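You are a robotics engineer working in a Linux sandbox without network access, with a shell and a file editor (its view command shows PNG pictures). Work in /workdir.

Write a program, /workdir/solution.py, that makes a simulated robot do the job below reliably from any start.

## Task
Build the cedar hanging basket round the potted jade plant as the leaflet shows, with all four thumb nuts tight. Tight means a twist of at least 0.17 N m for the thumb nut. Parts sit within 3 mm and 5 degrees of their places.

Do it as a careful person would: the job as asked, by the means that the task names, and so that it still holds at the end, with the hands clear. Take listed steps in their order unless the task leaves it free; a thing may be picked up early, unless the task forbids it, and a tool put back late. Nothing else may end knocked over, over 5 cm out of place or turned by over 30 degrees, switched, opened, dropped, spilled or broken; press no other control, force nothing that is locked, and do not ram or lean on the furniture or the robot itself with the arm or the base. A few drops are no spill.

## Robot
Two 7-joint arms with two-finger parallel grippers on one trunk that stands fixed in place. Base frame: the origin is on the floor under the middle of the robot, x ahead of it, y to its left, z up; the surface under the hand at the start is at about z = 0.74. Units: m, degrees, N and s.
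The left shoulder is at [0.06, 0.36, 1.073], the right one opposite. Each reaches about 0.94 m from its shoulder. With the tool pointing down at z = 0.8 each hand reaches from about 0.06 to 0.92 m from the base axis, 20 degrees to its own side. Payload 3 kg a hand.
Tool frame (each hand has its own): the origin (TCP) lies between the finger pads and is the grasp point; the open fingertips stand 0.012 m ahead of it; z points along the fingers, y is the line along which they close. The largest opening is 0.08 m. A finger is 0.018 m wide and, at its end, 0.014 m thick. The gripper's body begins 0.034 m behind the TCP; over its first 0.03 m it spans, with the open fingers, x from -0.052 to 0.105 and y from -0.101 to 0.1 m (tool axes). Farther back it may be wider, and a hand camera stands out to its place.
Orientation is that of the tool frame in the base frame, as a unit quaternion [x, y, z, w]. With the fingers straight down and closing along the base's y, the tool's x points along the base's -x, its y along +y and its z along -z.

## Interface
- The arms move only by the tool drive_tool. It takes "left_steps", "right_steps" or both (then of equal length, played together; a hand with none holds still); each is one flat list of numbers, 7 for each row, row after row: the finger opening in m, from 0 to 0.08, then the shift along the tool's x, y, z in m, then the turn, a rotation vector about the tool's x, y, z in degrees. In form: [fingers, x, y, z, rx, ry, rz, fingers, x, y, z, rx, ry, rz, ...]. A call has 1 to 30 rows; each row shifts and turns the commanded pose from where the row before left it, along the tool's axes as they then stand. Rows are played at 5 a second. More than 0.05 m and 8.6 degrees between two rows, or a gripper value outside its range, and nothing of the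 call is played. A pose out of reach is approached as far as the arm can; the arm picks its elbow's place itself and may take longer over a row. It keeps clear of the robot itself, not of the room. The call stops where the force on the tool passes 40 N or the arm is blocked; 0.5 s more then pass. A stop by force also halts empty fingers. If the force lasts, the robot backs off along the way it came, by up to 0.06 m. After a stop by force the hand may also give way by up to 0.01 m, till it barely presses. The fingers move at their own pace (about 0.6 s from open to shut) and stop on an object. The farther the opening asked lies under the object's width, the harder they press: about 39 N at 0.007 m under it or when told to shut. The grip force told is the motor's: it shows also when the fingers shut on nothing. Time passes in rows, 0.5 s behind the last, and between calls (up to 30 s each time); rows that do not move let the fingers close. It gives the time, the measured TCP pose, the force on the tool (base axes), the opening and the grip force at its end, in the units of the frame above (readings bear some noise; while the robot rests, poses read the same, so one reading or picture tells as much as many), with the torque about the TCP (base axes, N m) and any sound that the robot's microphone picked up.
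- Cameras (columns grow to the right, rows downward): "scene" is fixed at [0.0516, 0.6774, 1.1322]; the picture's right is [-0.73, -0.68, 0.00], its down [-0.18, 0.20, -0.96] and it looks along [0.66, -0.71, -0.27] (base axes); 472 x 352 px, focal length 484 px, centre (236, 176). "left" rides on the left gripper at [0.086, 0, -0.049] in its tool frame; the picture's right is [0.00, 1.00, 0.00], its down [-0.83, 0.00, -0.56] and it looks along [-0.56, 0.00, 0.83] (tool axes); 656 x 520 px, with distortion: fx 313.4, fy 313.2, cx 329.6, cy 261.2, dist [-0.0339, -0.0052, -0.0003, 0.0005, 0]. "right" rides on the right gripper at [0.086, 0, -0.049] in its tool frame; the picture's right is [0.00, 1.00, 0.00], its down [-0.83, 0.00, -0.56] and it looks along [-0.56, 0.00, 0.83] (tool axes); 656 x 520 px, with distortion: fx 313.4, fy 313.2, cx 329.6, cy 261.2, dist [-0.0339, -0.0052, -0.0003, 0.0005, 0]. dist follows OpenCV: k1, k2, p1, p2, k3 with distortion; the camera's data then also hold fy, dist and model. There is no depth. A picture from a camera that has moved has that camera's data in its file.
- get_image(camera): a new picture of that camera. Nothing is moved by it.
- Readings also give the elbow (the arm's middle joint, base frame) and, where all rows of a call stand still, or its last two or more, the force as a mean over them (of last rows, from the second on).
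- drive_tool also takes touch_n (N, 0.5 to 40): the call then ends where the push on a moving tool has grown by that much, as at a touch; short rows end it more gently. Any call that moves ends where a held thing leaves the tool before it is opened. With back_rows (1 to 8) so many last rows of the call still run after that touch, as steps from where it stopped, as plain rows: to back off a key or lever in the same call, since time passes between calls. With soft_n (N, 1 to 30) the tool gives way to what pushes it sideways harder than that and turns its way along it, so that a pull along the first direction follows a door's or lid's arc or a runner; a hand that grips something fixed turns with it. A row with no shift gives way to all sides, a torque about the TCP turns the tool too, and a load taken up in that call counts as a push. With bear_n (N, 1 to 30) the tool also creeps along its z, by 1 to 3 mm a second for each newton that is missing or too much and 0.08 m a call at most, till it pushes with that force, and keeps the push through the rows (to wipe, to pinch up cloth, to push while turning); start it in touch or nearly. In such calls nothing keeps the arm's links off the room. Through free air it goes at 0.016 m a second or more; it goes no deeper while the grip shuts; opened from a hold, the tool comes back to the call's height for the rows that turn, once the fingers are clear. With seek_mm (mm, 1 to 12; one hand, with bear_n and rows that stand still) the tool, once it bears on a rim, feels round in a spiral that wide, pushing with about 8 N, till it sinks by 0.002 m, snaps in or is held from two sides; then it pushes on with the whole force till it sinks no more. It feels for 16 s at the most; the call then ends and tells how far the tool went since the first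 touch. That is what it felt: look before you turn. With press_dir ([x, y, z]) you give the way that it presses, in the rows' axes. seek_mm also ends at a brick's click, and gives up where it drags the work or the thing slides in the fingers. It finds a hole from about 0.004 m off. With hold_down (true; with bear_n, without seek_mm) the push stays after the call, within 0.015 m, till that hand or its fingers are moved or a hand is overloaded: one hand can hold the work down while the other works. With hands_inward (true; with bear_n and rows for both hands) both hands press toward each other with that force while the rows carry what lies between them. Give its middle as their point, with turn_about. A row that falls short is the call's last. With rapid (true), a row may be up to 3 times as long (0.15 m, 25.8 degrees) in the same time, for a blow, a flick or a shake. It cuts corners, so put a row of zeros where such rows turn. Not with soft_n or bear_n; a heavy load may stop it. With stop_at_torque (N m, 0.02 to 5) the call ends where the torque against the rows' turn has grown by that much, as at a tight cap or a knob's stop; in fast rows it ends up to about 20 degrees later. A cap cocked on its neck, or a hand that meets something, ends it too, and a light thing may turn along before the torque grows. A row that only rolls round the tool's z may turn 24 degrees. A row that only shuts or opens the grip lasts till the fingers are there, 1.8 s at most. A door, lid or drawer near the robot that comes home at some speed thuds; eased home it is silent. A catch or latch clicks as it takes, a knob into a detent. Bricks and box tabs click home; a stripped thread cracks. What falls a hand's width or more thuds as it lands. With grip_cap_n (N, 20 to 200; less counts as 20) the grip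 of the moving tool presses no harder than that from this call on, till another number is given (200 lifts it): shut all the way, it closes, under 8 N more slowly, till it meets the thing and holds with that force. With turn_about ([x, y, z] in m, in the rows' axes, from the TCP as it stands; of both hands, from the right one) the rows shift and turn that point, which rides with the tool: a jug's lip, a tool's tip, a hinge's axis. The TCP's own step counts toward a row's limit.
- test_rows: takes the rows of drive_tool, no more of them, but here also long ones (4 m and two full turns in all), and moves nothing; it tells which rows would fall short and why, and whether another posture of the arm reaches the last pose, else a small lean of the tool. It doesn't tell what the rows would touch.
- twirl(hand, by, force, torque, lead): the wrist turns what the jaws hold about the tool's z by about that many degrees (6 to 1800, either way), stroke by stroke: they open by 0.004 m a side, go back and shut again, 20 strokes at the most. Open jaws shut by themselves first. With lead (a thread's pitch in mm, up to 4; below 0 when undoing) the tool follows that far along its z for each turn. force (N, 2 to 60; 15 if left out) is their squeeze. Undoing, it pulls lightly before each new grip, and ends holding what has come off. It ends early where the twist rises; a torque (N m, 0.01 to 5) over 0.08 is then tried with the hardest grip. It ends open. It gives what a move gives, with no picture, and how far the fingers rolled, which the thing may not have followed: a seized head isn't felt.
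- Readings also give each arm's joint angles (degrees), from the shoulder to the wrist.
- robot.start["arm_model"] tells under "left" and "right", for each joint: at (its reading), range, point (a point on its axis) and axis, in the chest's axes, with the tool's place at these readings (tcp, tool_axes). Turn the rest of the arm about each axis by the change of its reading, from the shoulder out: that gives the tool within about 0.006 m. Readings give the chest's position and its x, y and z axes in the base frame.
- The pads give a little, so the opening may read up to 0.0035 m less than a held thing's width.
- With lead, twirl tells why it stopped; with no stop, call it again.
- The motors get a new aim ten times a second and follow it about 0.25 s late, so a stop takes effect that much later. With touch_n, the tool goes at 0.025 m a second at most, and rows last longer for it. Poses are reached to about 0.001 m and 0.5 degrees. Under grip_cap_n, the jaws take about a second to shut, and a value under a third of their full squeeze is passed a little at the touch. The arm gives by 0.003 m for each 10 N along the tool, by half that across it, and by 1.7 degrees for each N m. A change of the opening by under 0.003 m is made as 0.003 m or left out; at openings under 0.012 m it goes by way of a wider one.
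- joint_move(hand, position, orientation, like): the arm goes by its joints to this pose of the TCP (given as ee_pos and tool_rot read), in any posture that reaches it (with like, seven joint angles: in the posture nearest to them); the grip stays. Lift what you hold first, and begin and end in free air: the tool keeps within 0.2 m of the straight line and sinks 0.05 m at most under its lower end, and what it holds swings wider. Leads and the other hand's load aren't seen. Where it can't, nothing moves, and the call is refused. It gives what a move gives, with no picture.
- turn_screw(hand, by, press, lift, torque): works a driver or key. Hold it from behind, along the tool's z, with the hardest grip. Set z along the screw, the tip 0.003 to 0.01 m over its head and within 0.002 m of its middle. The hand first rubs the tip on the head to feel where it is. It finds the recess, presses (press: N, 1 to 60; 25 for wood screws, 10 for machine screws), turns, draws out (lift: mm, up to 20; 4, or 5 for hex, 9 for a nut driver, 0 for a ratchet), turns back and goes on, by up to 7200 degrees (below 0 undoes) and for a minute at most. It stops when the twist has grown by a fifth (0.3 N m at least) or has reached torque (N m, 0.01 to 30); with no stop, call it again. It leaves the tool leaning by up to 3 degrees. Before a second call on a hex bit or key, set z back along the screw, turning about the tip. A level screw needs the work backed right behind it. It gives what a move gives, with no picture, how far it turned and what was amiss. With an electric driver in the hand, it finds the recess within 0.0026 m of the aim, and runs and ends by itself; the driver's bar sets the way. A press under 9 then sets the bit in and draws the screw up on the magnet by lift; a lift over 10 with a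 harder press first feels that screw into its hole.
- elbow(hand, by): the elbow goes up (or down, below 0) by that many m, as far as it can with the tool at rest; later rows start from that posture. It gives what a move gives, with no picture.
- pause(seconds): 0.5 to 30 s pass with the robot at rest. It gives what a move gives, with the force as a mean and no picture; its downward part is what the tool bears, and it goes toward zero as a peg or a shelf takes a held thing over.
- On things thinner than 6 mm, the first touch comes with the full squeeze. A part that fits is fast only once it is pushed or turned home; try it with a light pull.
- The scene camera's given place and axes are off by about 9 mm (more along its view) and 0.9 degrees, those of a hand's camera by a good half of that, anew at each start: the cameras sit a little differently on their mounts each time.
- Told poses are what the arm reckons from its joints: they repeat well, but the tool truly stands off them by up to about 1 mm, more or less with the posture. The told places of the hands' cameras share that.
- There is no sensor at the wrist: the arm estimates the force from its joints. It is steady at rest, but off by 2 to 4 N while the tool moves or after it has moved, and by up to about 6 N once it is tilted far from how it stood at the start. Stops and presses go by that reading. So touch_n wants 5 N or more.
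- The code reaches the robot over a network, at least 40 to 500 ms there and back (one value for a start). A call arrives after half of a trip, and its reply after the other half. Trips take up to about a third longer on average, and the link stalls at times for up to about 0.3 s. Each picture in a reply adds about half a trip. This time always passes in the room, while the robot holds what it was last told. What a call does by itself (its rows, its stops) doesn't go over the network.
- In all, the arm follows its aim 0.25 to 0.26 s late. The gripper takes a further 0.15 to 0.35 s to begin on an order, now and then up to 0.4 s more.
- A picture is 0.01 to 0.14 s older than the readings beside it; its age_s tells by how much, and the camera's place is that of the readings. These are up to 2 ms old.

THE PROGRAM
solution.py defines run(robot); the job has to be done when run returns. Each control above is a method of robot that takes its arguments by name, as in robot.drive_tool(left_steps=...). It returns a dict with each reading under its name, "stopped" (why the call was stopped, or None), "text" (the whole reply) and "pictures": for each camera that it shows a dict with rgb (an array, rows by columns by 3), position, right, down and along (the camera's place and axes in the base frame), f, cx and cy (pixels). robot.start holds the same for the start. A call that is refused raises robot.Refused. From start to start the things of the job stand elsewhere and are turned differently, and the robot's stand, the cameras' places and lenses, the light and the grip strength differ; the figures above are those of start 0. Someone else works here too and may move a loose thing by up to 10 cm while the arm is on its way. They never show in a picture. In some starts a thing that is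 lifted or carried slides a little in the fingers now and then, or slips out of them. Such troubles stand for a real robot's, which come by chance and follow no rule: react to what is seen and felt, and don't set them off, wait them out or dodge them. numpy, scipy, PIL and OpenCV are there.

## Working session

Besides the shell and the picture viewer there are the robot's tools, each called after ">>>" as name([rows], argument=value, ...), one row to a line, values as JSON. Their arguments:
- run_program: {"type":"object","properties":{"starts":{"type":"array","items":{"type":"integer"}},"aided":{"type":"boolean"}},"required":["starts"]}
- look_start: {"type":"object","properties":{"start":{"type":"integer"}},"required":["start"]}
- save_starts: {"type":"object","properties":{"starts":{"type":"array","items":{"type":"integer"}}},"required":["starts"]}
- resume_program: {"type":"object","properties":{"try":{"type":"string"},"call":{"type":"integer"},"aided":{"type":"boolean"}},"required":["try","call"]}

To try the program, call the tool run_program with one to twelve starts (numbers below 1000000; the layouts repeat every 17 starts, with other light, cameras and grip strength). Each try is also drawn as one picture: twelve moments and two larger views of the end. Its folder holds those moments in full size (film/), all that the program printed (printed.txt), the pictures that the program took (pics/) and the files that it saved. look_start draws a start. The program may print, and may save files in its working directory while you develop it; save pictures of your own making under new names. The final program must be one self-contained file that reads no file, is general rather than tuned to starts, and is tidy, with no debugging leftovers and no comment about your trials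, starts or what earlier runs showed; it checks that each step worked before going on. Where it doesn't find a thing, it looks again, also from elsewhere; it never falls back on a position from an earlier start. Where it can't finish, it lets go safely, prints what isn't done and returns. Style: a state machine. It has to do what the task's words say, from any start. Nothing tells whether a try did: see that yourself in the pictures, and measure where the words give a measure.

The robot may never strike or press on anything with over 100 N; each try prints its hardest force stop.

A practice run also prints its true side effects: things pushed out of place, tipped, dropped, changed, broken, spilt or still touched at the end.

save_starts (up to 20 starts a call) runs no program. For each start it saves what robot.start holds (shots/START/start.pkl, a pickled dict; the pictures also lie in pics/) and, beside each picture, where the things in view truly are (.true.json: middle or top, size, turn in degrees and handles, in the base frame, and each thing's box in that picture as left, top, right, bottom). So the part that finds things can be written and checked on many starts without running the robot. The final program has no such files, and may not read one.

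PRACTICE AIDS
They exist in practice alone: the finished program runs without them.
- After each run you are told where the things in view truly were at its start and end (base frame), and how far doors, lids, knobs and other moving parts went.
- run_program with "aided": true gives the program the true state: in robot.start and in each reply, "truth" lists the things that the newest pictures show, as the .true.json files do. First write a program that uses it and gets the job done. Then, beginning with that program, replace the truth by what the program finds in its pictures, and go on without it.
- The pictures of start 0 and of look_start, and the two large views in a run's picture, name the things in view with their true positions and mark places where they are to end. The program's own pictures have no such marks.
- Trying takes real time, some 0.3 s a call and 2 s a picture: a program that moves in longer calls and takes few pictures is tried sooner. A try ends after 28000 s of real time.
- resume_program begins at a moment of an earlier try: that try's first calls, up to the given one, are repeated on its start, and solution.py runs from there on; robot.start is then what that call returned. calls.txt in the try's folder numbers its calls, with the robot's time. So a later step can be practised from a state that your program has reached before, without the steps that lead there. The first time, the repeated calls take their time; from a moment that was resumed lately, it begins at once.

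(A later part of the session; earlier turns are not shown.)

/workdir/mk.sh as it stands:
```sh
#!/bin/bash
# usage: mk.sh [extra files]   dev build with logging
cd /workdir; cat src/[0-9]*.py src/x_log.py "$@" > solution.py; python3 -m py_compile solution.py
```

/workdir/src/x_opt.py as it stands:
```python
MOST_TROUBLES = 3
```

```bash
cd /workdir; cat src/26_world.py
```

```text
# ---------------------------------------------------------------- planning

# A thing's way to a goal pose in one grip, and the loose things that have to go first.
Move = namedtuple("Move", "arm thing grip goal blockers")


class Stroke(namedtuple("Stroke", "arm low high")):
    """The yaws between which an arm's hand can turn at a rod without meeting the hanger."""

    @property
    def width(self):
        return self.high - self.low

    @property
    def middle(self):
        return (self.low + self.high) / 2


# Turned like this and standing about here, the basket offers each rod to one of the arms.
NUT_SITE = flat_pose(0.54, -0.04, 0, -33)
LEAST_STROKE = 70
UPPER_WORKS = np.vstack([SEATS[shape][0](shape.cloud) for shape in (PLANT, HANGER)])
WHOLE_BASKET = np.vstack([UPPER_WORKS, FLOOR.cloud] + [seat(SLAT.cloud) for seat in SEATS[SLAT]])


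class World:
    """Where everything is, and what the hands can do there."""

    def __init__(self, arms, level, things, free, fixed):
        self.arms, self.level, self.things, self.free, self.fixed = arms, level, things, free, fixed
        self.floor = next(thing for thing in things if thing.shape is FLOOR)
        self.goal, self.tight = None, []

    def loose(self, shape):
        return [thing for thing in self.things if thing.shape is shape and thing.loose]

    @property
    def standing(self):
        return [thing for thing in self.things if thing.base not in self.arms]

    def built(self, shape=None):
        return [thing for thing in self.things if thing.base is self.floor and shape in (None, thing.shape)]

    def open_seats(self, shape):
        """The seats that are next for a kind of part."""
        seats = [seat for seat in SEATS[shape] if all(seat.gap(thing.place)[0] > 0.016 for thing in self.built(shape))]
        return [seat for seat in seats if seat.p[2] < seats[0].p[2] + 0.001]

    def settle(self, part):
        """Counts a part as built in if it sits in an open seat; a nut, if it sits on its rod."""
        place = self.floor.pose.inverse() @ part.pose
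        highest, tilt, turn = (THREAD_LENGTH, 8.0, 180.0) if part.shape is NUT else (0.0, 2.5, 3.0)
        for seat in self.open_seats(part.shape):
            aside, above = np.linalg.norm((place.p - seat.p)[:2]), place.p[2] - seat.p[2]
            if aside < 0.0022 and -0.006 < above < highest + 0.003 and place.tilt < tilt and abs(wrap(place.yaw - seat.yaw, 180)) < turn:
                part.base, part.place = self.floor, flat_pose(*place.p[:2], seat.p[2] + np.clip(above, 0, highest), place.yaw)
        return not part.loose

    def seat_of(self, part):
        return min(SEATS[part.shape], key=lambda seat: seat.gap(part.place)[0])

    def stays(self, part, views):
        """Whether a part that was built in is still in its seat, as far as the views show it."""
        seen = Thing(part.shape, part.pose)
        share, count = fit(seen, views, [thing for thing in self.things if thing is not part], KNOWN, (0.004, 0.002))
        return count < 30 or share > 0.35 and (self.floor.pose @ self.seat_of(part)).gap(seen.pose)[0] < 0.003

    def room(self, *without):
        return Room([thing for thing in self.things if thing not in without], self.fixed, self.level)

    def access(self, arm, tool, opening, room, margin=0.0):
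        """The loose things in the hand's way down to a pose; None if it can't go there."""
        if not (arm.chain.reaches(tool) and arm.chain.reaches(tool.raised(HOVER))):
            return None
        hulls = arm_hulls(arm, tool, opening) + [hull for z in (0.02, 0.05) for hull in hand_hulls(tool.raised(z), opening)]
        return room.in_the_way(hulls, margin)

    def route(self, arm, goal):
        """Corners of a way up, across and down to a tool pose, as low as it is clear."""
        room, chain = self.room(arm.load), arm.chain

        def clear(tool, margin):
            hulls = arm_hulls(arm, tool, max(arm.opening, arm.width))
            hulls += thing_hull(arm.load.shape, tool @ arm.load.place, 0.004) if arm.load else []
            return chain.reaches(tool, 0.003, 3.0) and room.clear(hulls, margin)

        for margin in (0.012, 0.003, -0.001):
            ends = [arm.pose, goal]
            for z in np.arange(min(arm.pose.p[2], goal.p[2]), 1.26, 0.015):
                higher = [end.raised(max(0.0, z - end.p[2])) for end in ends]
                ends = [new if chain.reaches(new, 0.008, 3.0) else old for new, old in zip(higher, ends)]
                way = [ends[0]] + chain.path(*ends, 0.02, 6.0)
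                if all(clear(tool, margin) for tool in way[::4] + way):
                    return ends + [goal]
        raise Trouble("no clear way for the %s hand" % arm.name)

    # ------------------------------------------------------------ single moves

    def strain(self, arm, tool):
        posture = arm.chain.posture(tool)
        return 3 * max(0.0, 0.08 - posture.spare) + abs(posture.roll - arm.chain.roll_range.mean()) / 1500

    def grips(self, thing, uses):
        """The ways to reach for a thing where it is, as (cost, arm, grip)."""
        found = [(grip.cost + self.strain(arm, thing.pose @ grip.pose), arm, grip)
                 for grip in GRIPS[thing.shape] if grip.use in uses
                 for arm in self.arms if arm.chain.reaches(thing.pose @ grip.pose)]
        return sorted(found, key=lambda entry: entry[0])

    def transfer(self, things, goals, uses):
        """The best move of one of the things to one of the poses that goals(arm, grip) gives, or None."""
        options = []
        for thing in things:
            for cost, arm, grip in self.grips(thing, uses):
                options += [(cost + self.strain(arm, goal @ grip.pose) + thing.pose.gap(goal)[0] + thing.pose.gap(goal)[1] / 900,
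                             Move(arm, thing, grip, goal, None)) for goal in goals(arm, grip) if arm.chain.reaches(goal @ grip.pose)]
        options.sort(key=lambda option: option[0])
        rooms, best = {}, None
        for margin in (0.0015, 0.0):
            for _, move in options:
                if move.thing not in rooms:
                    rooms[move.thing] = self.room(move.thing)
                blockers = []
                for pose in (move.thing.pose, move.goal):
                    met = self.access(move.arm, pose @ move.grip.pose, move.grip.opening, rooms[move.thing], margin)
                    blockers = None if met is None else blockers + [thing for thing in met if thing not in blockers]
                    if blockers is None or best and len(blockers) >= len(best.blockers):
                        break
                else:
                    best = move._replace(blockers=blockers)
                    if not blockers:
                        return best
        return best

    def spots(self, thing, kept):
        """Poses for a thing on the bare table outside the cells `kept`, the nearest first."""
        taken = ~self.free | kept | footprint([Thing(FLOOR, self.goal or self.floor.pose)], 0.11 if thing.shape.tall else 0.03)
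        for other in self.things:
            if other is not thing:
                wide = thing.shape.tall and other.shape.tall or PLANT in (thing.shape, other.shape)
                taken = taken | footprint([other], 0.05 if wide else 0.028)
        found = []
        for turn in {SLAT: range(-90, 91, 30), HANGER: (-30, 0, 30), PLANT: (-45, 0, 45, 90)}.get(thing.shape, (0,)):
            yaw = thing.pose.yaw + turn
            outline = stencil(thing.shape, yaw, (-1, 1), 0.005).astype(np.float32)
            overlap = cv2.filter2D(taken.astype(np.float32), -1, outline)
            for x, y in GRID[::12, ::12][overlap[::12, ::12] < 0.5]:
                pose = flat_pose(x, y, self.level - thing.shape.low[2], yaw)
                far = [np.linalg.norm((pose.p - arm.chain.shoulder)[:2]) > 0.76 for arm in self.arms]
                if not all(far):
                    found.append((np.linalg.norm(pose.p - thing.pose.p) + abs(turn) / 1000 + 0.08 * any(far), pose))
        return [pose for _, pose in sorted(found, key=lambda entry: entry[0])]

    def holds(self, thing, uses, room, count=8):
        """The cheapest few (arm, grip) that nothing hinders."""
        found = []
        for margin in (0.0015, 0.0):
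            for _, arm, grip in self.grips(thing, uses):
                if len(found) < count and self.access(arm, thing.pose @ grip.pose, grip.opening, room, margin) == []:
                    found.append((arm, grip))
            if found:
                break
        return found

    def shift(self, thing, kept, good=None):
        """A move of a thing to the nearest good spot outside the cells `kept`, or None."""
        holds, room = self.holds(thing, (Use.BUILD, Use.CARRY), self.room(thing)), self.later_room(thing)
        good = good or (lambda pose: self.holds(Thing(thing.shape, pose), (Use.BUILD,), room, 1))
        for spot in self.spots(thing, kept)[:400] if holds else []:
            for arm, grip in holds:
                if self.access(arm, spot @ grip.pose, grip.opening + 0.006, room, 0.003) == []:
                    if good(spot):
                        return Move(arm, thing, grip, spot, [])
                    break
        return None

    def rake(self, thing, good=lambda pose: True):
        """A move that draws a slat nearer, to the first good place or else as far as it goes; or None."""
        room, best = self.room(thing), None
        for arm, grip in self.holds(thing, (Use.RAKE,), room, 4):
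            way = unit(at_height(-(thing.pose @ grip.pose).R[:, 2], 0))
            if way @ unit(arm.chain.shoulder - thing.pose.p) < 0.3:
                continue
            for length in np.arange(0.01, 0.13, 0.01):
                goal = thing.pose.shifted(length * way)
                if self.access(arm, goal @ grip.pose, grip.opening, room) != [] or not room.clear(thing_hull(SLAT, goal, 0.015 * (length > 0.02))):
                    break
                if length > 0.025 and good(goal.shifted(-0.01 * way)):
                    return Move(arm, thing, grip, goal, [])
                if length > 0.045 and (best is None or best.grip is grip and length < 0.075):
                    best = Move(arm, thing, grip, goal, [])
        return best

    def make_way(self, blockers, kept):
        """A move that gets one of these things out of the cells `kept`, or else frees one of them; or None."""
        for thing in sorted(blockers, key=lambda thing: thing.pose.p[0]):
            move = self.shift(thing, kept)
            if move:
                return move
        for thing in blockers:
            blocked = self.transfer([thing], lambda arm, grip: [thing.pose], (Use.BUILD, Use.CARRY))
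            for other in blocked.blockers if blocked else []:
                move = self.shift(other, kept | around(thing.pose.p, 0.14))
                if move:
                    return move
        return next(filter(None, map(self.rake, blockers)), None)

    def toward(self, things, goals):
        """The next move toward building one of the things in: that move itself, or one that prepares it."""
        direct = self.transfer(things, goals, (Use.BUILD,))
        if direct and not direct.blockers:
            return direct, True
        if direct:
            kept = around((direct.thing.pose @ direct.grip.pose).p, 0.13) | around(direct.goal.p, 0.13)
            move = self.make_way(direct.blockers, kept)
            if move:
                return move, False
        for thing in sorted(things, key=lambda thing: thing.pose.p[0]):
            def good(pose):
                old, thing.pose = thing.pose, pose
                move = self.transfer([thing], goals, (Use.BUILD,))
                thing.pose = old
                return move and not move.blockers

            raked = self.rake(thing, good)
            move = raked if raked and good(raked.goal) else self.shift(thing, False, good) or raked
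            if move:
                return move, False
        move = self.make_way(things, around(self.floor.pose.p, 0.15))
        if move is None:
            raise Trouble("no way to take the %s" % things[0].shape.name)
        return move, False

    def nut_goals(self, seat, strokes):
        """The nut is set on its rod halfway through a stroke."""
        tools = {stroke.arm: Pose(self.floor.pose(seat.p), tool_axes(stroke.middle, NUT_PITCH)) for stroke in strokes}
        return lambda arm, grip: [Pose(tools[arm].p, tools[arm].R @ grip.pose.R.T)] if arm in tools else []

    def seat_goals(self, shape):
        poses = [self.floor.pose @ seat @ flat_pose(0, 0, 0, yaw) for seat in self.open_seats(shape) for yaw in (0, 180)]
        return lambda arm, grip: poses

    # ------------------------------------------------------------ where the basket has to stand

    def strokes(self, floor, seat):
        """For each arm its widest stroke at a rod of the whole basket, with the floor at the pose `floor`."""
        room = Room([], np.vstack([self.fixed, floor(UPPER_WORKS)]), self.level)
        nut = floor(seat.p)
        for arm in self.arms:
            best, low = Stroke(arm, 0, 0), None
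            for yaw in bearing(floor.p - nut) + np.arange(-70, 71, 5.0):
                tools = [Pose(nut + z * UP, tool_axes(yaw, NUT_PITCH)) for z in (0.009, 0.035)]
                if all(arm.chain.reaches(tool) and room.clear(arm_hulls(arm, tool, 0.035)[1:]) for tool in tools):
                    low = yaw if low is None else low
                    best = Stroke(arm, low, yaw) if yaw - low > best.width else best
                else:
                    low = None
            yield best

    def workable(self, floor, least=LEAST_STROKE):
        """Whether all nuts can be turned with the floor at this pose."""
        return all(any(stroke.width >= least for stroke in self.strokes(floor, seat)) for seat in SEATS[NUT])

    def next_rod(self):
        """The seat of a nut that is hardest to work at, and the strokes that are good there."""
        choices = []
        for seat in self.open_seats(NUT):
            strokes = list(self.strokes(self.floor.pose, seat))
            widest = max(stroke.width for stroke in strokes)
            strokes = [stroke for stroke in strokes if stroke.width >= min(widest, 100)]
            choices.append(((len(strokes), widest), seat, strokes))
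        return min(choices, key=lambda choice: choice[0])[1:]

    def later_room(self, thing):
        """The room round a thing once the whole basket stands at its site."""
        others = [other for other in self.things if other is not thing]
        return Room(others, np.vstack([self.fixed, (self.goal or self.floor.pose)(WHOLE_BASKET)]), self.level)

    def tidy(self, kept=False):
        """A move that puts aside a thing that the whole basket would keep the hands from, or None."""
        site = self.goal or self.floor.pose
        empty, room = Room([], np.empty((0, 3)), self.level), Room([], site(WHOLE_BASKET), self.level)
        stranded = [thing for thing in self.things if thing.loose and np.linalg.norm(thing.pose.p - site.p) < 0.27
                    and self.holds(thing, (Use.BUILD,), empty, 1) and not self.holds(thing, (Use.BUILD,), room, 1)]
        return next(filter(None, (self.shift(thing, kept) for thing in stranded)), None)

    def sweep(self, goal):
        """The floor's poses on its way to a goal: toward the robot, then sideways, then round."""
        start = self.floor.pose
        corners = [start, Pose([goal.p[0], *start.p[1:]], start.R), Pose(goal.p, start.R), goal]
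        poses = [start]
        for a, b in zip(corners, corners[1:]):
            count = int(max(a.gap(b)[0] / 0.03, a.gap(b)[1] / 6)) + 1
            poses += [a.nudged(a.twist_to(b) * (i + 1) / count) for i in range(count)]
        return poses

    def slide(self, goal):
        """A move that slides the basket to a goal, or None."""
        bars = [thing.place for thing in self.built(SLAT)] or RAILS
        grips = [grip for bar in bars if bar.p[2] > max(bar.p[2] for bar in bars) - 0.01 for grip in bar_grips(bar)]
        whole, others = self.room(), self.room(self.floor, *self.built())
        poses = self.sweep(goal)
        swept = others.in_the_way([hull for pose in poses[1:] for hull in thing_hull(FLOOR, pose, 0.006)])
        options = [(grip.cost + self.strain(arm, self.floor.pose @ grip.pose) + self.strain(arm, goal @ grip.pose), arm, grip)
                   for grip in grips for arm in self.arms if swept is not None]
        best = None
        for _, arm, grip in sorted(options, key=lambda option: option[0]):
            met = [self.access(arm, pose @ grip.pose, grip.opening, others if i else whole) for i, pose in enumerate(poses[::2] + [goal])]
            rolls = [arm.chain.posture(pose @ grip.pose).roll for pose in poses]
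            if None not in met and np.ptp(rolls) < 150:
                blockers = list(dict.fromkeys(sum(met, swept)))
                if best is None or len(blockers) < len(best.blockers):
                    best = Move(arm, self.floor, grip, goal, blockers)
                if len(blockers) == len(swept):
                    break
        return best

    def toward_site(self):
        """The next move toward getting the basket to a workable place."""
        self.goal = self.goal or self.site()
        move = self.slide(self.goal)
        kept = footprint([Thing(FLOOR, pose) for pose in self.sweep(self.goal)], 0.015)
        if move and move.blockers:
            tools = [around((pose @ move.grip.pose).p, 0.12) for pose in (self.floor.pose, self.goal)]
            tall = any(thing.shape.tall for thing in move.blockers)
            move = self.make_way(move.blockers, kept | np.any(tools, 0) if tall else kept)
        elif move:
            move = self.tidy(kept) or move
        if move is None:
            self.goal = None
            raise Trouble("no way to bring the basket within reach")
        return move

    def site(self):
        """The workable pose for the floor that takes the least moving of things."""
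        start, others = self.floor.pose, self.room(self.floor, *self.built())
        options = []
        for dx, dy, turn in product(np.arange(-0.04, 0.07, 0.02), np.arange(-0.08, 0.07, 0.02), (-5, 0, 5)):
            goal = flat_pose(*NUT_SITE.p[:2] + (dx, dy), self.level, start.yaw + wrap(NUT_SITE.yaw - start.yaw, 90) + turn)
            hulls = [hull for pose in self.sweep(goal)[1:] for hull in thing_hull(FLOOR, pose, 0.006)]
            met = others.in_the_way(hulls + thing_hull(FLOOR, goal, 0.045))
            if met is not None:
                near = sum(thing.shape.tall and np.linalg.norm(thing.pose.p - goal.p) < 0.22 for thing in others.things)
                options.append((len(met) + near + 4 * np.hypot(dx, dy) + abs(turn) / 50, goal))
        options.sort(key=lambda option: option[0])
        for least in (LEAST_STROKE + 20, LEAST_STROKE + 5):
            for _, goal in options:
                if self.workable(goal, least) and self.slide(goal):
                    return goal
        raise Trouble("no place for the basket")


def around(point, radius):
    return np.linalg.norm(GRID - point[:2], axis=2) < radius
```

```bash
cd /workdir; cat src/30_skills.py
```

```text
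# ---------------------------------------------------------------- handling things

IN_HAND = {SLAT: (0.003, 0.0004, 0.002, 1.0, 4.0, 1.0), PLANT: (0.002, 0.001, 0.002, 3.0, 0.7, 0),
           HANGER: (0.002, 0.0004, 0.002, 1.5, 4.0, 2.0), NUT: (0.0007, 0.0003, 0.0015, 0.5, 3.0, 0)}
# The points of a part that lead the way onto the rods or into the ring, and how well they have to be lined up.
LEADS = {SLAT: (np.array([[-ROD_OFFSET, 0, -0.01], [ROD_OFFSET, 0, -0.01]]), 0.0011), PLANT: (np.zeros((1, 3)), 0.0012),
         HANGER: (CORNERS, 0.0011), NUT: (np.array([[0, 0, -0.008]]), 0.0007)}
THREAD_TURN = 6 * 360                 # a nut meets its seat after about so many degrees
FULL_TWIST = 0.36                     # N m; about all that the pads can pass on to a nut
PROOF_TWIST = 0.22                    # N m; a nut that bears this is tight


class Hands:
    """What the hands do. Each skill checks its result and raises Trouble if it is not as it should be."""

    def __init__(self, world):
        self.world = world

    # ------------------------------------------------------------ going and looking

    def follow_route(self, arm, tool):
        *corners, tool = self.world.route(arm, tool)
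        arm.go(*corners)
        arm.raise_elbow()
        if corners[-1].gap(tool)[0] > 0.001:
            arm.go(tool)

    def park(self, arm):
        if arm.pose.gap(arm.parking)[0] > 0.02:
            self.follow_route(arm, arm.parking)

    def travel(self, arm, tool):
        for other in self.world.arms:
            if other is not arm:
                self.park(other)
        self.follow_route(arm, tool)

    def locate(self, thing, views, give=STANDING, material=None):
        """Fits a thing to the views, of which the last one has to show it; in the end only by one material, if given."""
        before, scene = thing.pose, self.world.standing
        slats = [other for other in scene if other.base is thing and other.shape is SLAT]
        share, count = fit(thing, views[-1:], scene, give, (0.008, 0.004, 0.002), riders=slats)
        if share < 0.4 or count < 10:
            thing.pose = before
            raise Trouble("the %s is not where it should be" % thing.shape.name)
        fit(thing, views, scene, give, (0.003, 0.0015), material)

    def watch(self, arm):
        """A picture in which the load's pose in the hand is measured anew."""
        view, load = arm.look(), arm.load
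        before = load.place
        share, _ = fit(load, [view], self.world.standing, IN_HAND[load.shape], (0.008, 0.004, 0.002, 0.0015), frame=view.tool)
        if share < 0.35:
            load.place = before
            raise Trouble("the %s has shifted in the hand" % load.shape.name)
        view.held = [Thing(load.shape, load.pose)]
        return view

    # ------------------------------------------------------------ taking and letting go

    def reach_for(self, move):
        """Brings the open fingers down to their grip, by eye."""
        arm, thing, grip = move.arm, move.thing, move.grip
        arm.opening = grip.opening
        self.travel(arm, (thing.pose @ grip.pose).raised(HOVER))
        views = [arm.look()]
        give = STANDING if thing.pose.tilt < 1 else ANYHOW
        self.locate(thing, views, give)
        for _ in range(2):
            tool = thing.pose @ grip.pose
            if self.world.access(arm, tool, grip.opening, self.world.room(thing), -0.0015) != []:
                raise Trouble("the way to the %s is not free" % thing.shape.name)
            way = [tool.raised(0.035), tool] if len(views) == 1 else [tool]
            if not arm.move(*way, step=0.005, rest=3, touch_n=9):
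                raise Trouble("the hand met something on its way to the %s" % thing.shape.name)
            arm.aim = arm.pose
            views.append(arm.look())
            self.locate(thing, views, give)
            if np.all(np.array(arm.pose.gap(thing.pose @ grip.pose)) < (0.0025, 2.0)):
                break

    def grasp(self, arm, width):
        arm.jaws(0.0)
        if abs(arm.width - width) > 0.003:
            raise Trouble("the fingers did not close on what they should")

    def take(self, move):
        arm, thing = move.arm, move.thing
        self.reach_for(move)
        nominal = move.grip.pose.inverse()
        place = nominal.shifted(((arm.pose.inverse() @ thing.pose).p - nominal.p) * (1, 0, 1))
        self.grasp(arm, move.grip.width)
        arm.load, thing.base, thing.place = thing, arm, place
        arm.go(arm.aim.raised(0.02), step=0.005)

    def let_go(self, arm, opening):
        """Opens the fingers and draws the hand back up."""
        if arm.load:
            arm.load.rest_on(None)
            arm.load = None
        arm.play([opening, opening] + arm.chain.path(arm.aim, arm.aim.raised(0.02), 0.01))
        arm.go(arm.chain.within(arm.aim.raised(HOVER - 0.02)))

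    def tool_for(self, arm, pose):
        """The tool's pose that puts the load at a pose."""
        return pose @ arm.load.place.inverse()

    def set_down(self, arm, goal, opening):
        thing = arm.load
        self.travel(arm, self.tool_for(arm, goal.raised(0.02)))
        self.watch(arm)
        arm.go(self.tool_for(arm, goal.raised(0.006)))
        arm.move(arm.aim.shifted((goal.p[2] - thing.pose.p[2] - 0.001) * UP), step=0.002, rest=1, touch_n=6)
        self.let_go(arm, opening)
        thing.pose = flat_pose(*thing.pose.p[:2], goal.p[2], thing.pose.yaw)
        self.locate(thing, [arm.look()])

    # ------------------------------------------------------------ moving things on the table

    def perform(self, move):
        """Carries out a move that prepares the building."""
        arm, thing, grip = move.arm, move.thing, move.grip
        if grip.use is Use.SLIDE:
            self.slide(move)
        elif grip.use is Use.RAKE:
            self.rake(move)
        else:
            self.take(move)
            self.set_down(arm, move.goal, grip.opening)

    def slide(self, move):
        arm, floor = move.arm, move.thing
        self.reach_for(move)
        self.grasp(arm, move.grip.width)
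        hold = floor.pose.inverse() @ arm.aim
        way = [pose @ hold for pose in self.world.sweep(move.goal)]
        arrived = arm.play([pose for a, b in zip(way, way[1:]) for pose in arm.chain.path(a, b, 0.016, 4.0)] + way[-1:] * 2)
        floor.pose = flat_pose(*(arm.pose @ hold.inverse()).p[:2], self.world.level, (arm.pose @ hold.inverse()).yaw)
        self.let_go(arm, move.grip.opening)
        self.locate(floor, [arm.look()])
        if not arrived:
            raise Trouble("the basket stuck on its way")
        self.world.goal = None

    def rake(self, move):
        arm, slat = move.arm, move.thing
        shift = at_height(move.goal.p - slat.pose.p, 0)
        self.reach_for(move)
        arm.move(arm.aim.shifted(shift), step=0.005, rest=1, touch_n=15)
        arm.go(arm.aim.shifted(-0.004 * unit(shift)), step=0.005)
        slat.pose = slat.pose.shifted(shift - 0.003 * unit(shift))
        arm.go(arm.chain.within(arm.aim.raised(HOVER)))
        self.locate(slat, [arm.look()])

    # ------------------------------------------------------------ building parts in

    def line_up(self, arm, seat):
        """Brings the load to just above the rods' tips, over its seat (a pose in the floor's frame).

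        Returns the level shift that is still to be made on the way down.
        """
        load, floor = arm.load, self.world.floor
        leads, tolerance = LEADS[load.shape]
        entry = seat.raised(ROD_TOP - seat.p[2] - load.shape.low[2])
        over = self.tool_for(arm, (floor.pose @ entry).raised(0.015))
        aside = {SLAT: at_height(floor.pose.p - over.p, 0), NUT: 0.035 * over.R[:, 1]}.get(load.shape, np.zeros(3))
        self.travel(arm, over.shifted(aside))
        views = []
        for attempt in range(5):
            if attempt:
                tool = self.tool_for(arm, self.corrected(load, (floor.pose @ entry).raised(0.004)))
                arm.go(tool.raised(0.01), tool, step=0.02)
            views = views[:1] + [self.watch(arm)]
            self.locate(floor, views, KNOWN, "steel" if load.shape is NUT else None)
            misses = ((floor.pose @ entry)(leads) - load.pose(leads)) * (1, 1, 0)
            if attempt and np.linalg.norm(misses, axis=1).max() < tolerance:
                break
        return 0.6 * misses.mean(0)

    @staticmethod
    def corrected(load, goal):
        """The goal, but with as much of the load's present turn as is too small for the wrist to set right."""
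        twist = load.pose.twist_to(goal)
        twist[3:5] *= np.degrees(np.linalg.norm(twist[3:5])) > 0.8
        twist[5] *= load.shape is not NUT and abs(np.degrees(twist[5])) > 0.25
        return load.pose.nudged(twist)

    def build_in(self, move):
        """Takes a slat, the plant or the hanger and lowers it into its seat."""
        arm, part, floor = move.arm, move.thing, self.world.floor
        seat = floor.pose.inverse() @ move.goal
        self.take(move)
        miss = self.line_up(arm, seat)
        held = part.place
        free = arm.move(arm.aim.shifted(miss - 0.014 * UP), step=0.002, rest=3, touch_n=9)
        self.watch(arm)
        if not free or held.gap(part.place)[1] > 2.0:
            raise Trouble("the %s caught on its way in" % part.shape.name)
        for above, step in ((0.004, 0.005), (-0.001, 0.002)):
            drop = (floor.pose @ seat).p[2] + above - part.pose.p[2]
            if drop < 0 and not arm.move(arm.aim.raised(drop), step=step, rest=2, touch_n=9):
                break
        if part.pose.p[2] - (floor.pose @ seat).p[2] > 0.005:
            raise Trouble("the %s stuck above its seat" % part.shape.name)
        hold = part.place.inverse()
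        self.let_go(arm, move.grip.opening)
        part.pose = flat_pose(*part.pose.p[:2], (floor.pose @ seat).p[2], part.pose.yaw)
        self.inspect(arm, part)
        if part.shape is PLANT:
            self.centre(move._replace(grip=move.grip._replace(pose=Pose(move.grip.pose.p, hold.R))))
        if not self.world.settle(part):
            raise Trouble("the %s does not sit in its seat" % part.shape.name)

    def inspect(self, arm, part):
        """Measures the basket and a part that was just put into it, in one picture."""
        view = arm.look()
        self.locate(self.world.floor, [view], KNOWN)
        self.locate(part, [view], KNOWN if part.shape is PLANT else SEATED)

    def centre(self, move):
        """The ring leaves the pot more play than its place allows: this shifts it to the middle."""
        arm, plant, floor = move.arm, move.thing, self.world.floor
        lead = np.zeros(3)
        for attempt in range(4):
            miss = at_height(floor.pose.p - plant.pose.p, 0)
            if np.linalg.norm(miss) < 0.0013:
                break
            lead += 0.7 * miss * (attempt > 0)
            arm.go((plant.pose @ move.grip.pose).raised(0.02), plant.pose @ move.grip.pose, step=0.01)
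            self.grasp(arm, move.grip.width)
            start, end = arm.aim, arm.aim.shifted(miss + lead)
            arm.move(start.raised(0.004), end.raised(0.004), end, step=0.002, rest=2, touch_n=12)
            self.let_go(arm, move.grip.opening)
            plant.pose = plant.pose.shifted(miss)
            self.inspect(arm, plant)

    def start_nut(self, move):
        """Takes a nut and sets it on its rod."""
        arm, nut, floor = move.arm, move.thing, self.world.floor
        seat = floor.pose.inverse() @ move.goal
        self.take(move)
        miss = self.line_up(arm, seat)
        depth = (floor.pose @ seat).p[2] + THREAD_LENGTH - nut.pose.p[2]
        arm.move(arm.aim.shifted(at_height(miss, depth - 0.001)), step=0.0015, rest=2, touch_n=7)
        if nut.pose.p[2] - (floor.pose @ seat).p[2] > THREAD_LENGTH + 0.0025:
            arm.play([arm.aim] * 2, bear_n=8, seek_mm=3, press_dir=[float(v) for v in -UP @ arm.pose.R])
        self.watch(arm)
        if nut.pose.p[2] - (floor.pose @ seat).p[2] > THREAD_LENGTH + 0.0025:
            raise Trouble("the nut did not go onto its rod")
        self.let_go(arm, move.grip.opening)
        self.locate(nut, [arm.look()], SEATED)
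        if not self.world.settle(nut):
            raise Trouble("the nut does not sit on its rod")

    def tighten(self, nut):
        """Turns a nut down, stroke by stroke, till it has stood the twist three times running."""
        world, seat = self.world, self.world.seat_of(nut)
        stroke = max(world.strokes(world.floor.pose, seat), key=lambda s: min(s.width, 100) - s.arm.pose.gap(nut.pose)[0])
        if stroke.width < 30:
            raise Trouble("there is no room to turn the nut")
        arm = stroke.arm
        self.reach_for(Move(arm, nut, nut_grip(stroke.middle - nut.pose.yaw), nut.pose, []))
        axis = at_height(nut.pose.p, world.level + seat.p[2])

        def tool(yaw):
            return nut_grip(yaw).pose.shifted(axis)

        turned, stood, unloaded = 0.0, 0, []
        while stood < 3:
            if turned > THREAD_TURN + 720:
                raise Trouble("the nut does not tighten")
            arrived = arm.play([0.035] + arm.chain.path(arm.aim, tool(stroke.high)) + [tool(stroke.high), 0.0])
            if not arrived or abs(arm.width - nut_grip(0).width) > 0.003:
                raise Trouble("the fingers did not close on the nut")
            unloaded.append(arm.torque[2])
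            limit = (FULL_TWIST if turned < THREAD_TURN + 180 else PROOF_TWIST) + np.median(unloaded) - arm.torque[2]
            width, pace = (min(stroke.width, 45), 2.5) if stood or turned + stroke.width > THREAD_TURN - 60 else (stroke.width, 8.0)
            free = arm.move(tool(stroke.high - width), turn=pace, rest=1, stop_at_torque=float(max(limit, 0.1)))
            if not free and "torque" not in arm.stopped:
                raise Trouble("the hand was stopped at the nut: %s" % arm.stopped)
            turned += wrap(stroke.high - arm.pose.yaw - 180)
            stood = 0 if free else stood + 1
        self.let_go(arm, 0.035)
        nut.place = Pose(seat.p)
        self.inspect(arm, nut)
        above, nut.place = nut.place.p[2] - seat.p[2], Pose(seat.p)
        if above > 0.003:
            raise Trouble("the nut is stuck above its seat")
        world.tight.append(nut)

    def overview(self, arm):
        """A picture of the whole basket from an arm's side."""
        floor = self.world.floor.pose
        yaw = bearing(floor.p - arm.chain.shoulder)
        self.travel(arm, Pose(floor.p - 0.05 * heading(yaw) + 0.37 * UP, tool_axes(yaw, 5)))
        return arm.look()

    # ------------------------------------------------------------ after trouble

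    def free(self, arm):
        """Puts down what a hand still holds, and raises it."""
        if arm.load:
            arm.jaws(0.0)
        if arm.load and arm.width > 0.003:
            self.put_away(arm)
        elif arm.load or arm.pose.p[2] < self.world.level + 0.3:
            self.let_go(arm, min(max(arm.opening, arm.width + 0.008, 0.02), OPEN))

    def put_away(self, arm):
        load, opening = arm.load, min(arm.width + 0.012, OPEN)
        room = self.world.room(load)
        for spot in self.world.spots(load, False):
            if self.world.access(arm, self.tool_for(arm, spot), opening, room, 0.003) == []:
                arm.move(arm.aim.raised(0.02), step=0.005, rest=1)
                return self.set_down(arm, spot, opening)
        raise Trouble("there is no room to put the %s down" % load.shape.name)
```

```bash
cd /workdir; cat src/40_job.py src/x_log.py
```

```text
# ---------------------------------------------------------------- the job

# Where each hand looks from to take stock: x, y, z, yaw and pitch of the tool.
SURVEY = {"left": [(0.48, 0.16, 1.05, 0, 25), (0.62, 0.15, 1.06, 0, 10), (0.58, 0.10, 1.03, 55, 0), (0.58, 0.10, 1.03, 0, -5),
                   (0.58, 0.10, 1.03, -70, 0), (0.60, 0.10, 1.03, -130, 10), (0.68, 0.10, 1.03, -185, 0),
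                   (0.74, 0.12, 1.08, -180, 25)],
          "right": [(0.50, -0.32, 1.05, 0, 25), (0.62, -0.42, 1.08, 0, 10), (0.66, -0.52, 1.08, 50, 10),
                    (0.72, -0.25, 1.08, -55, 10), (0.58, -0.08, 1.03, -55, 0), (0.58, -0.08, 1.03, 0, -5),
                    (0.58, -0.04, 1.03, 70, 0), (0.60, -0.04, 1.03, 130, 10), (0.68, -0.04, 1.03, 185, 0),
                    (0.74, -0.32, 1.08, 170, 25)]}
NOMINAL_LEVEL = 0.74
MOST_TROUBLES = 25


class State(Enum):
    SURVEY = "find the parts"
    SITE = "bring the basket's floor within reach"
    SLATS = "stack the slats"
    PLANT = "set the plant in the ring"
    HANGER = "put the hanger on the rods"
    NUTS = "put the nuts on and tighten them"
    CHECK = "check the basket"
    RECOVER = "free the hands"
    STOP = "stand clear"
    DONE = "done"


class Job:
    """The state machine. Each state is a method of its name that returns the next state."""

    def __init__(self, robot):
        self.robot = robot
        self.arms = [Arm(robot, name) for name in HANDS]
        self.world = self.hands = None
        self.troubles, self.astray = 0, []

    def run(self, state=State.SURVEY):
        while state is not State.DONE:
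            try:
                state = getattr(self, state.name.lower())()
            except (Trouble, self.robot.Refused) as trouble:
                print("Trouble (%s): %s" % (state.value, trouble))
                self.troubles += 1
                state = State.DONE if state is State.STOP else State.RECOVER if self.troubles < MOST_TROUBLES else State.STOP

    def look_round(self, arm):
        """One hand's views of the table; after each trouble from slightly other places."""
        lift = max([thing.cloud[:, 2].max() - 0.99 for thing in self.world.things] + [0.0]) if self.world else 0.0
        aside = min(0.015 * self.troubles, 0.04) * heading(137.5 * self.troubles)
        poses = [arm.chain.within(Pose(aside + (x, y, z + lift), tool_axes(yaw, pitch))) for x, y, z, yaw, pitch in SURVEY[arm.name]]
        views = []
        arm.opening = OPEN
        for pose in poses:
            if self.world:
                self.hands.travel(arm, pose)
            else:
                arm.go(pose)
            views.append(arm.look())
        return views

    def survey(self):
        views, levels = [], []
        for arm, other in zip(self.arms, self.arms[::-1]):
            if not self.world:
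                other.go(Pose(at_height(other.pose.p, 1.12), other.pose.R), other.parking)
                arm.go(Pose(at_height(arm.pose.p, 1.08), arm.pose.R))
            own = self.look_round(arm)
            levels.append(self.world.level if self.world else calibrate(arm.lens, own, NOMINAL_LEVEL))
            views += own
        if None in levels:
            raise Trouble("the cameras could not be calibrated")
        finder = Finder(views, float(np.mean(levels)))
        things = finder.kit(self.world.things if self.world else [])
        missing = [shape.name for shape in KIT if sum(thing.shape is shape for thing in things) < KIT[shape]]
        if missing:
            raise Trouble("not found: " + ", ".join(missing))
        if self.world:
            self.world.things = things
            for thing in sorted(things, key=lambda thing: thing.pose.p[2]):
                if thing.loose:
                    self.world.settle(thing)
        else:
            self.world = World(self.arms, finder.level, things, *finder.surroundings(things))
            self.hands = Hands(self.world)
        return State.SITE

    def site(self):
        world = self.world
        if world.built(HANGER) or world.workable(world.floor.pose):
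            world.goal = None
            move = None if world.built() else world.tidy()
        else:
            move = world.toward_site()
        if move is None:
            return State.SLATS
        self.hands.perform(move)
        return State.SITE

    def build(self, shape, state, following):
        """One move toward building in all parts of a kind."""
        if not self.world.loose(shape):
            return following
        move, direct = self.world.toward(self.world.loose(shape), self.world.seat_goals(shape))
        (self.hands.build_in if direct else self.hands.perform)(move)
        return state

    def slats(self):
        return self.build(SLAT, State.SLATS, State.PLANT)

    def plant(self):
        return self.build(PLANT, State.PLANT, State.HANGER)

    def hanger(self):
        return self.build(HANGER, State.HANGER, State.NUTS)

    def nuts(self):
        world = self.world
        slack = [nut for nut in world.built(NUT) if nut not in world.tight]
        if slack:
            self.hands.tighten(slack[0])
        elif world.loose(NUT):
            move, direct = world.toward(world.loose(NUT), world.nut_goals(*world.next_rod()))
            (self.hands.start_nut if direct else self.hands.perform)(move)
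        else:
            return State.CHECK
        return State.NUTS

    def check(self):
        world = self.world
        views = [self.hands.overview(arm) for arm in self.arms]
        self.hands.locate(world.floor, views, KNOWN)
        self.astray = [part for part in world.built() if not world.stays(part, views)]
        return State.STOP

    def recover(self):
        for arm in self.arms if self.world else []:
            self.hands.free(arm)
        return State.SURVEY

    def stop(self):
        for lack in self.lacks():
            print("Not done:", lack)
        for arm in self.arms if self.world else []:
            if arm.load or arm.opening == 0:
                self.hands.free(arm)
            self.hands.park(arm)
        return State.DONE

    def lacks(self):
        if not self.world:
            return ["the parts were not found, so nothing is built"]
        counts = [(len(self.world.loose(shape)), shape.name, "not built in") for shape in SEATS]
        counts.append((KIT[NUT] - len(self.world.tight), NUT.name, "not tight"))
        counts += [(1, part.shape.name, "not seen in its place") for part in self.astray]
        return ["%d x %s %s" % count for count in counts if count[0]]


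def run(robot):
    Job(robot).run()


import pickle, time, builtins, os, copy, traceback
_LOG = open("log.txt", "w")
_CLOCK = [0.0]; _CALLS = [0]; _JOB = []; _TRUTH = [None]
def log(*a):
    _LOG.write("%7.1f " % _CLOCK[0] + " ".join(str(x) for x in a) + "\n"); _LOG.flush()
np.set_printoptions(precision=4, suppress=True, linewidth=200)
_read, _fit, _locate, _watch = Arm.read, fit, Hands.locate, Hands.watch
_COUNT = [0]
_NAMES = {"floor": "basket floor", "slat": "cedar slat", "plant": "potted jade plant", "hanger": "basket hanger", "nut": "thumb nut"}
def _look2(self):
    r = self.robot.get_image(camera=self.name)
    v = View(r["pictures"][self.name], self.pose, self.width, self.lens)
    _COUNT[0] += 1; v.number = _COUNT[0]; _TRUTH[0] = r.get("truth")
    pic = dict(r["pictures"][self.name]); pic["rgb"] = cv2.imencode(".png", pic["rgb"], [cv2.IMWRITE_PNG_COMPRESSION, 1])[1]
    l = self.lens; told = self.pose; self.pose = v.tool
    W = _JOB[0].world if _JOB else None
    world = [(t.shape.name, t.pose.p, t.pose.R) for t in W.things] if W else []
    held = [i for i, t in enumerate(W.things) if t is self.load] if W else []
    pickle.dump(dict(hand=self.name, picture=pic, p=told.p, R=told.R, width=self.width, truth=r.get("truth"), clock=_CLOCK[0], world=world, held=held,
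                     lens=(l.mount.p, l.mount.R, l.told_axes, l.balance)), open("v%03d.pkl" % _COUNT[0], "wb"))
    log("  look", _COUNT[0], self.name)
    return v
def _read2(self, reply):
    _read(self, reply); _CLOCK[0] = reply["clock"]
    extra = {k: v for k, v in reply.items() if not k.startswith(("left", "right", "chest")) and k not in ("stops so far", "text", "pictures", "truth", "clock", "stopped", "arm_model", "scene")}
    log("    .", _CALLS[0], self.name[0], self.pose.p, "yaw %.1f tilt %.1f" % (wrap(self.pose.yaw + 180), 180 - self.pose.tilt), "F", self.force, "Tz %.2f" % self.torque[2], "w", self.width, "g%.0f" % reply[self.name + "_gripper_force"],
        "q", np.round(reply[self.name + '_joint angles']).astype(int), "el %.2f" % ((self.elbow - self.chain.shoulder) @ heading(bearing(self.chain.posture(self.pose).wrist.p - self.chain.shoulder) + 90)), "STOP " + str(self.stopped) if self.stopped else "", extra or "",
        {k: v for k, v in reply.items() if "short" in k} or "")
def truth_of(thing):
    T = [t for t in (_TRUTH[0] or []) if t["name"] == _NAMES[thing.shape.name]]
    if not T: return ""
    t = min(T, key=lambda t: np.linalg.norm(thing.middle - t["centre"]))
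    return "ERR %s yaw %.1f tilt %.1f/%s" % (np.round(1000 * (thing.middle - t["centre"]), 1), wrap(thing.pose.yaw - t["yaw"], 180), thing.pose.tilt, t["tilt"])
_QUIET = [False]
def fit(thing, views, *a, **k):
    before = thing.pose; r = _fit(thing, views, *a, **k)
    if not _QUIET[0]:
        t = before.twist_to(thing.pose)
        log("      fit", thing.shape.name, "held" if k.get("frame") else [v.number for v in views], "%.2f/%d" % r, "by", np.round(1000 * t[:3], 1), np.round(np.degrees(t[3:]), 1), truth_of(thing))
    return r
Arm.look, Arm.read = _look2, _read2
def _traced(cls, name, show=lambda *a, **k: "", after=None):
    old = getattr(cls, name)
    def new(self, *a, **k):
        log(name.upper(), show(*a, **k)); r = old(self, *a, **k)
        if after: log("  ->", name, after(r))
        return r
    setattr(cls, name, new)
def _say(m): return "%s %s %s %s yaw %.0f -> %s yaw %.0f open %.3f" % (m.arm.name, m.grip.use.name, m.thing.shape.name, m.thing.pose.p, m.thing.pose.yaw, m.goal.p, m.goal.yaw, m.grip.opening)
for _n in ("perform", "build_in", "start_nut"): _traced(Hands, _n, _say)
_traced(Hands, "line_up", after=lambda r: np.round(1000 * r, 2))
_traced(Hands, "tighten", lambda nut: nut.pose.p)
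_traced(Hands, "put_away")
_SHAPES = {s.name: s for s in KIT}
def _dump(job, state):
    W = job.world
    if not W or any(a.load for a in job.arms): return
    pickle.dump(dict(state=state, level=W.level, free=np.packbits(W.free), fixed=W.fixed.astype(np.float32), goal=W.goal and (W.goal.p, W.goal.R), troubles=job.troubles,
                     things=[(t.shape.name, t.place.p, t.place.R, t.base is not None, t in W.tight) for t in W.things],
                     arms=[(a.pose.p, a.pose.R, a.opening, a.lens.mount.p, a.lens.mount.R, a.lens.told_axes, a.lens.balance) for a in job.arms], start=job.start),
                open("s%04d.pkl" % _CALLS[0], "wb"))
def _stated(name):
    old = getattr(Job, name)
    def new(self):
        log("STATE", name, "call", _CALLS[0]); _dump(self, name.upper()); _QUIET[0] = name == "survey"; t = time.process_time()
        try: return old(self)
        except (Trouble, self.robot.Refused) as e:
            log("TROUBLE", e, "|", " ".join("%s:%d" % (f.name, f.lineno) for f in traceback.extract_tb(e.__traceback__)[1:] if f.name != "new")); raise
        finally:
            if name == "survey" and self.world:
                for x in self.world.things: log("      ", x.shape.name, x.pose.p, "%.0f %.0f" % (x.pose.yaw, x.pose.tilt), "built" if x.base else "")
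    setattr(Job, name, new)
for _s in State:
    if _s is not State.DONE: _stated(_s.name.lower())
class _Counted:
    def __init__(self, robot): self._r = robot
    def __getattr__(self, name):
        x = getattr(self._r, name)
        if name in ("start", "Refused"): return x
        def call(*a, **k):
            _CALLS[0] += 1
            return x(*a, **k)
        return call
def restore(robot, path):
    d = pickle.load(open(path, "rb")); now = robot.start
    class R:
        start = d["start"]
    job = Job(R); job.robot = robot; job.start = d["start"]; job.troubles = d["troubles"]
    for a, (p, R_, o, mp, mR, ta, b) in zip(job.arms, d["arms"]):
        a.robot = robot; a.aim = a.pose = Pose(p, R_); a.opening = a.width = o; a.lens.mount = Pose(mp, mR); a.lens.told_axes = ta; a.lens.balance = b
    things = [Thing(_SHAPES[n], Pose(p, R_)) for n, p, R_, _, _ in d["things"]]
    W = job.world = World(job.arms, d["level"], things, np.unpackbits(d["free"])[:GRID[..., 0].size].reshape(GRID.shape[:2]) > 0, d["fixed"].astype(float))
    for t, x in zip(things, d["things"]):
        t.base = W.floor if x[3] else None
        if x[4]: W.tight.append(t)
    W.goal = d["goal"] and Pose(*d["goal"]); job.hands = Hands(W)
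    return job, State[d["state"]]
RESUME = None; EXPERIMENT = None
def run(robot):
    robot = _Counted(robot)
    if RESUME:
        job, state = restore(robot, RESUME); _CALLS[0] = int(RESUME[-8:-4])
    else:
        job, state = Job(robot), State.SURVEY
        job.start = {k: v for k, v in robot.start.items() if k not in ("truth", "pictures")}
        job.start["pictures"] = {h: {k: v for k, v in robot.start["pictures"][h].items() if k != "rgb"} for h in HANDS}
    _JOB.append(job)
    try: EXPERIMENT(job, state) if EXPERIMENT else job.run(state)
    finally: log("END cpu %.0f" % time.process_time())
```

```bash
cd /workdir; echo "MOST_TROUBLES = 7" > src/x_opt.py; ./mk.sh src/x_opt.py; nproc; free -g; df -h /workdir | tail -1
```

```text
2
               total        used        free      shared  buff/cache   available
Mem:               3           0           3           0           0           3
Swap:              0           0           0
/dev/vda        252G  2.6G   79G   4% /
```

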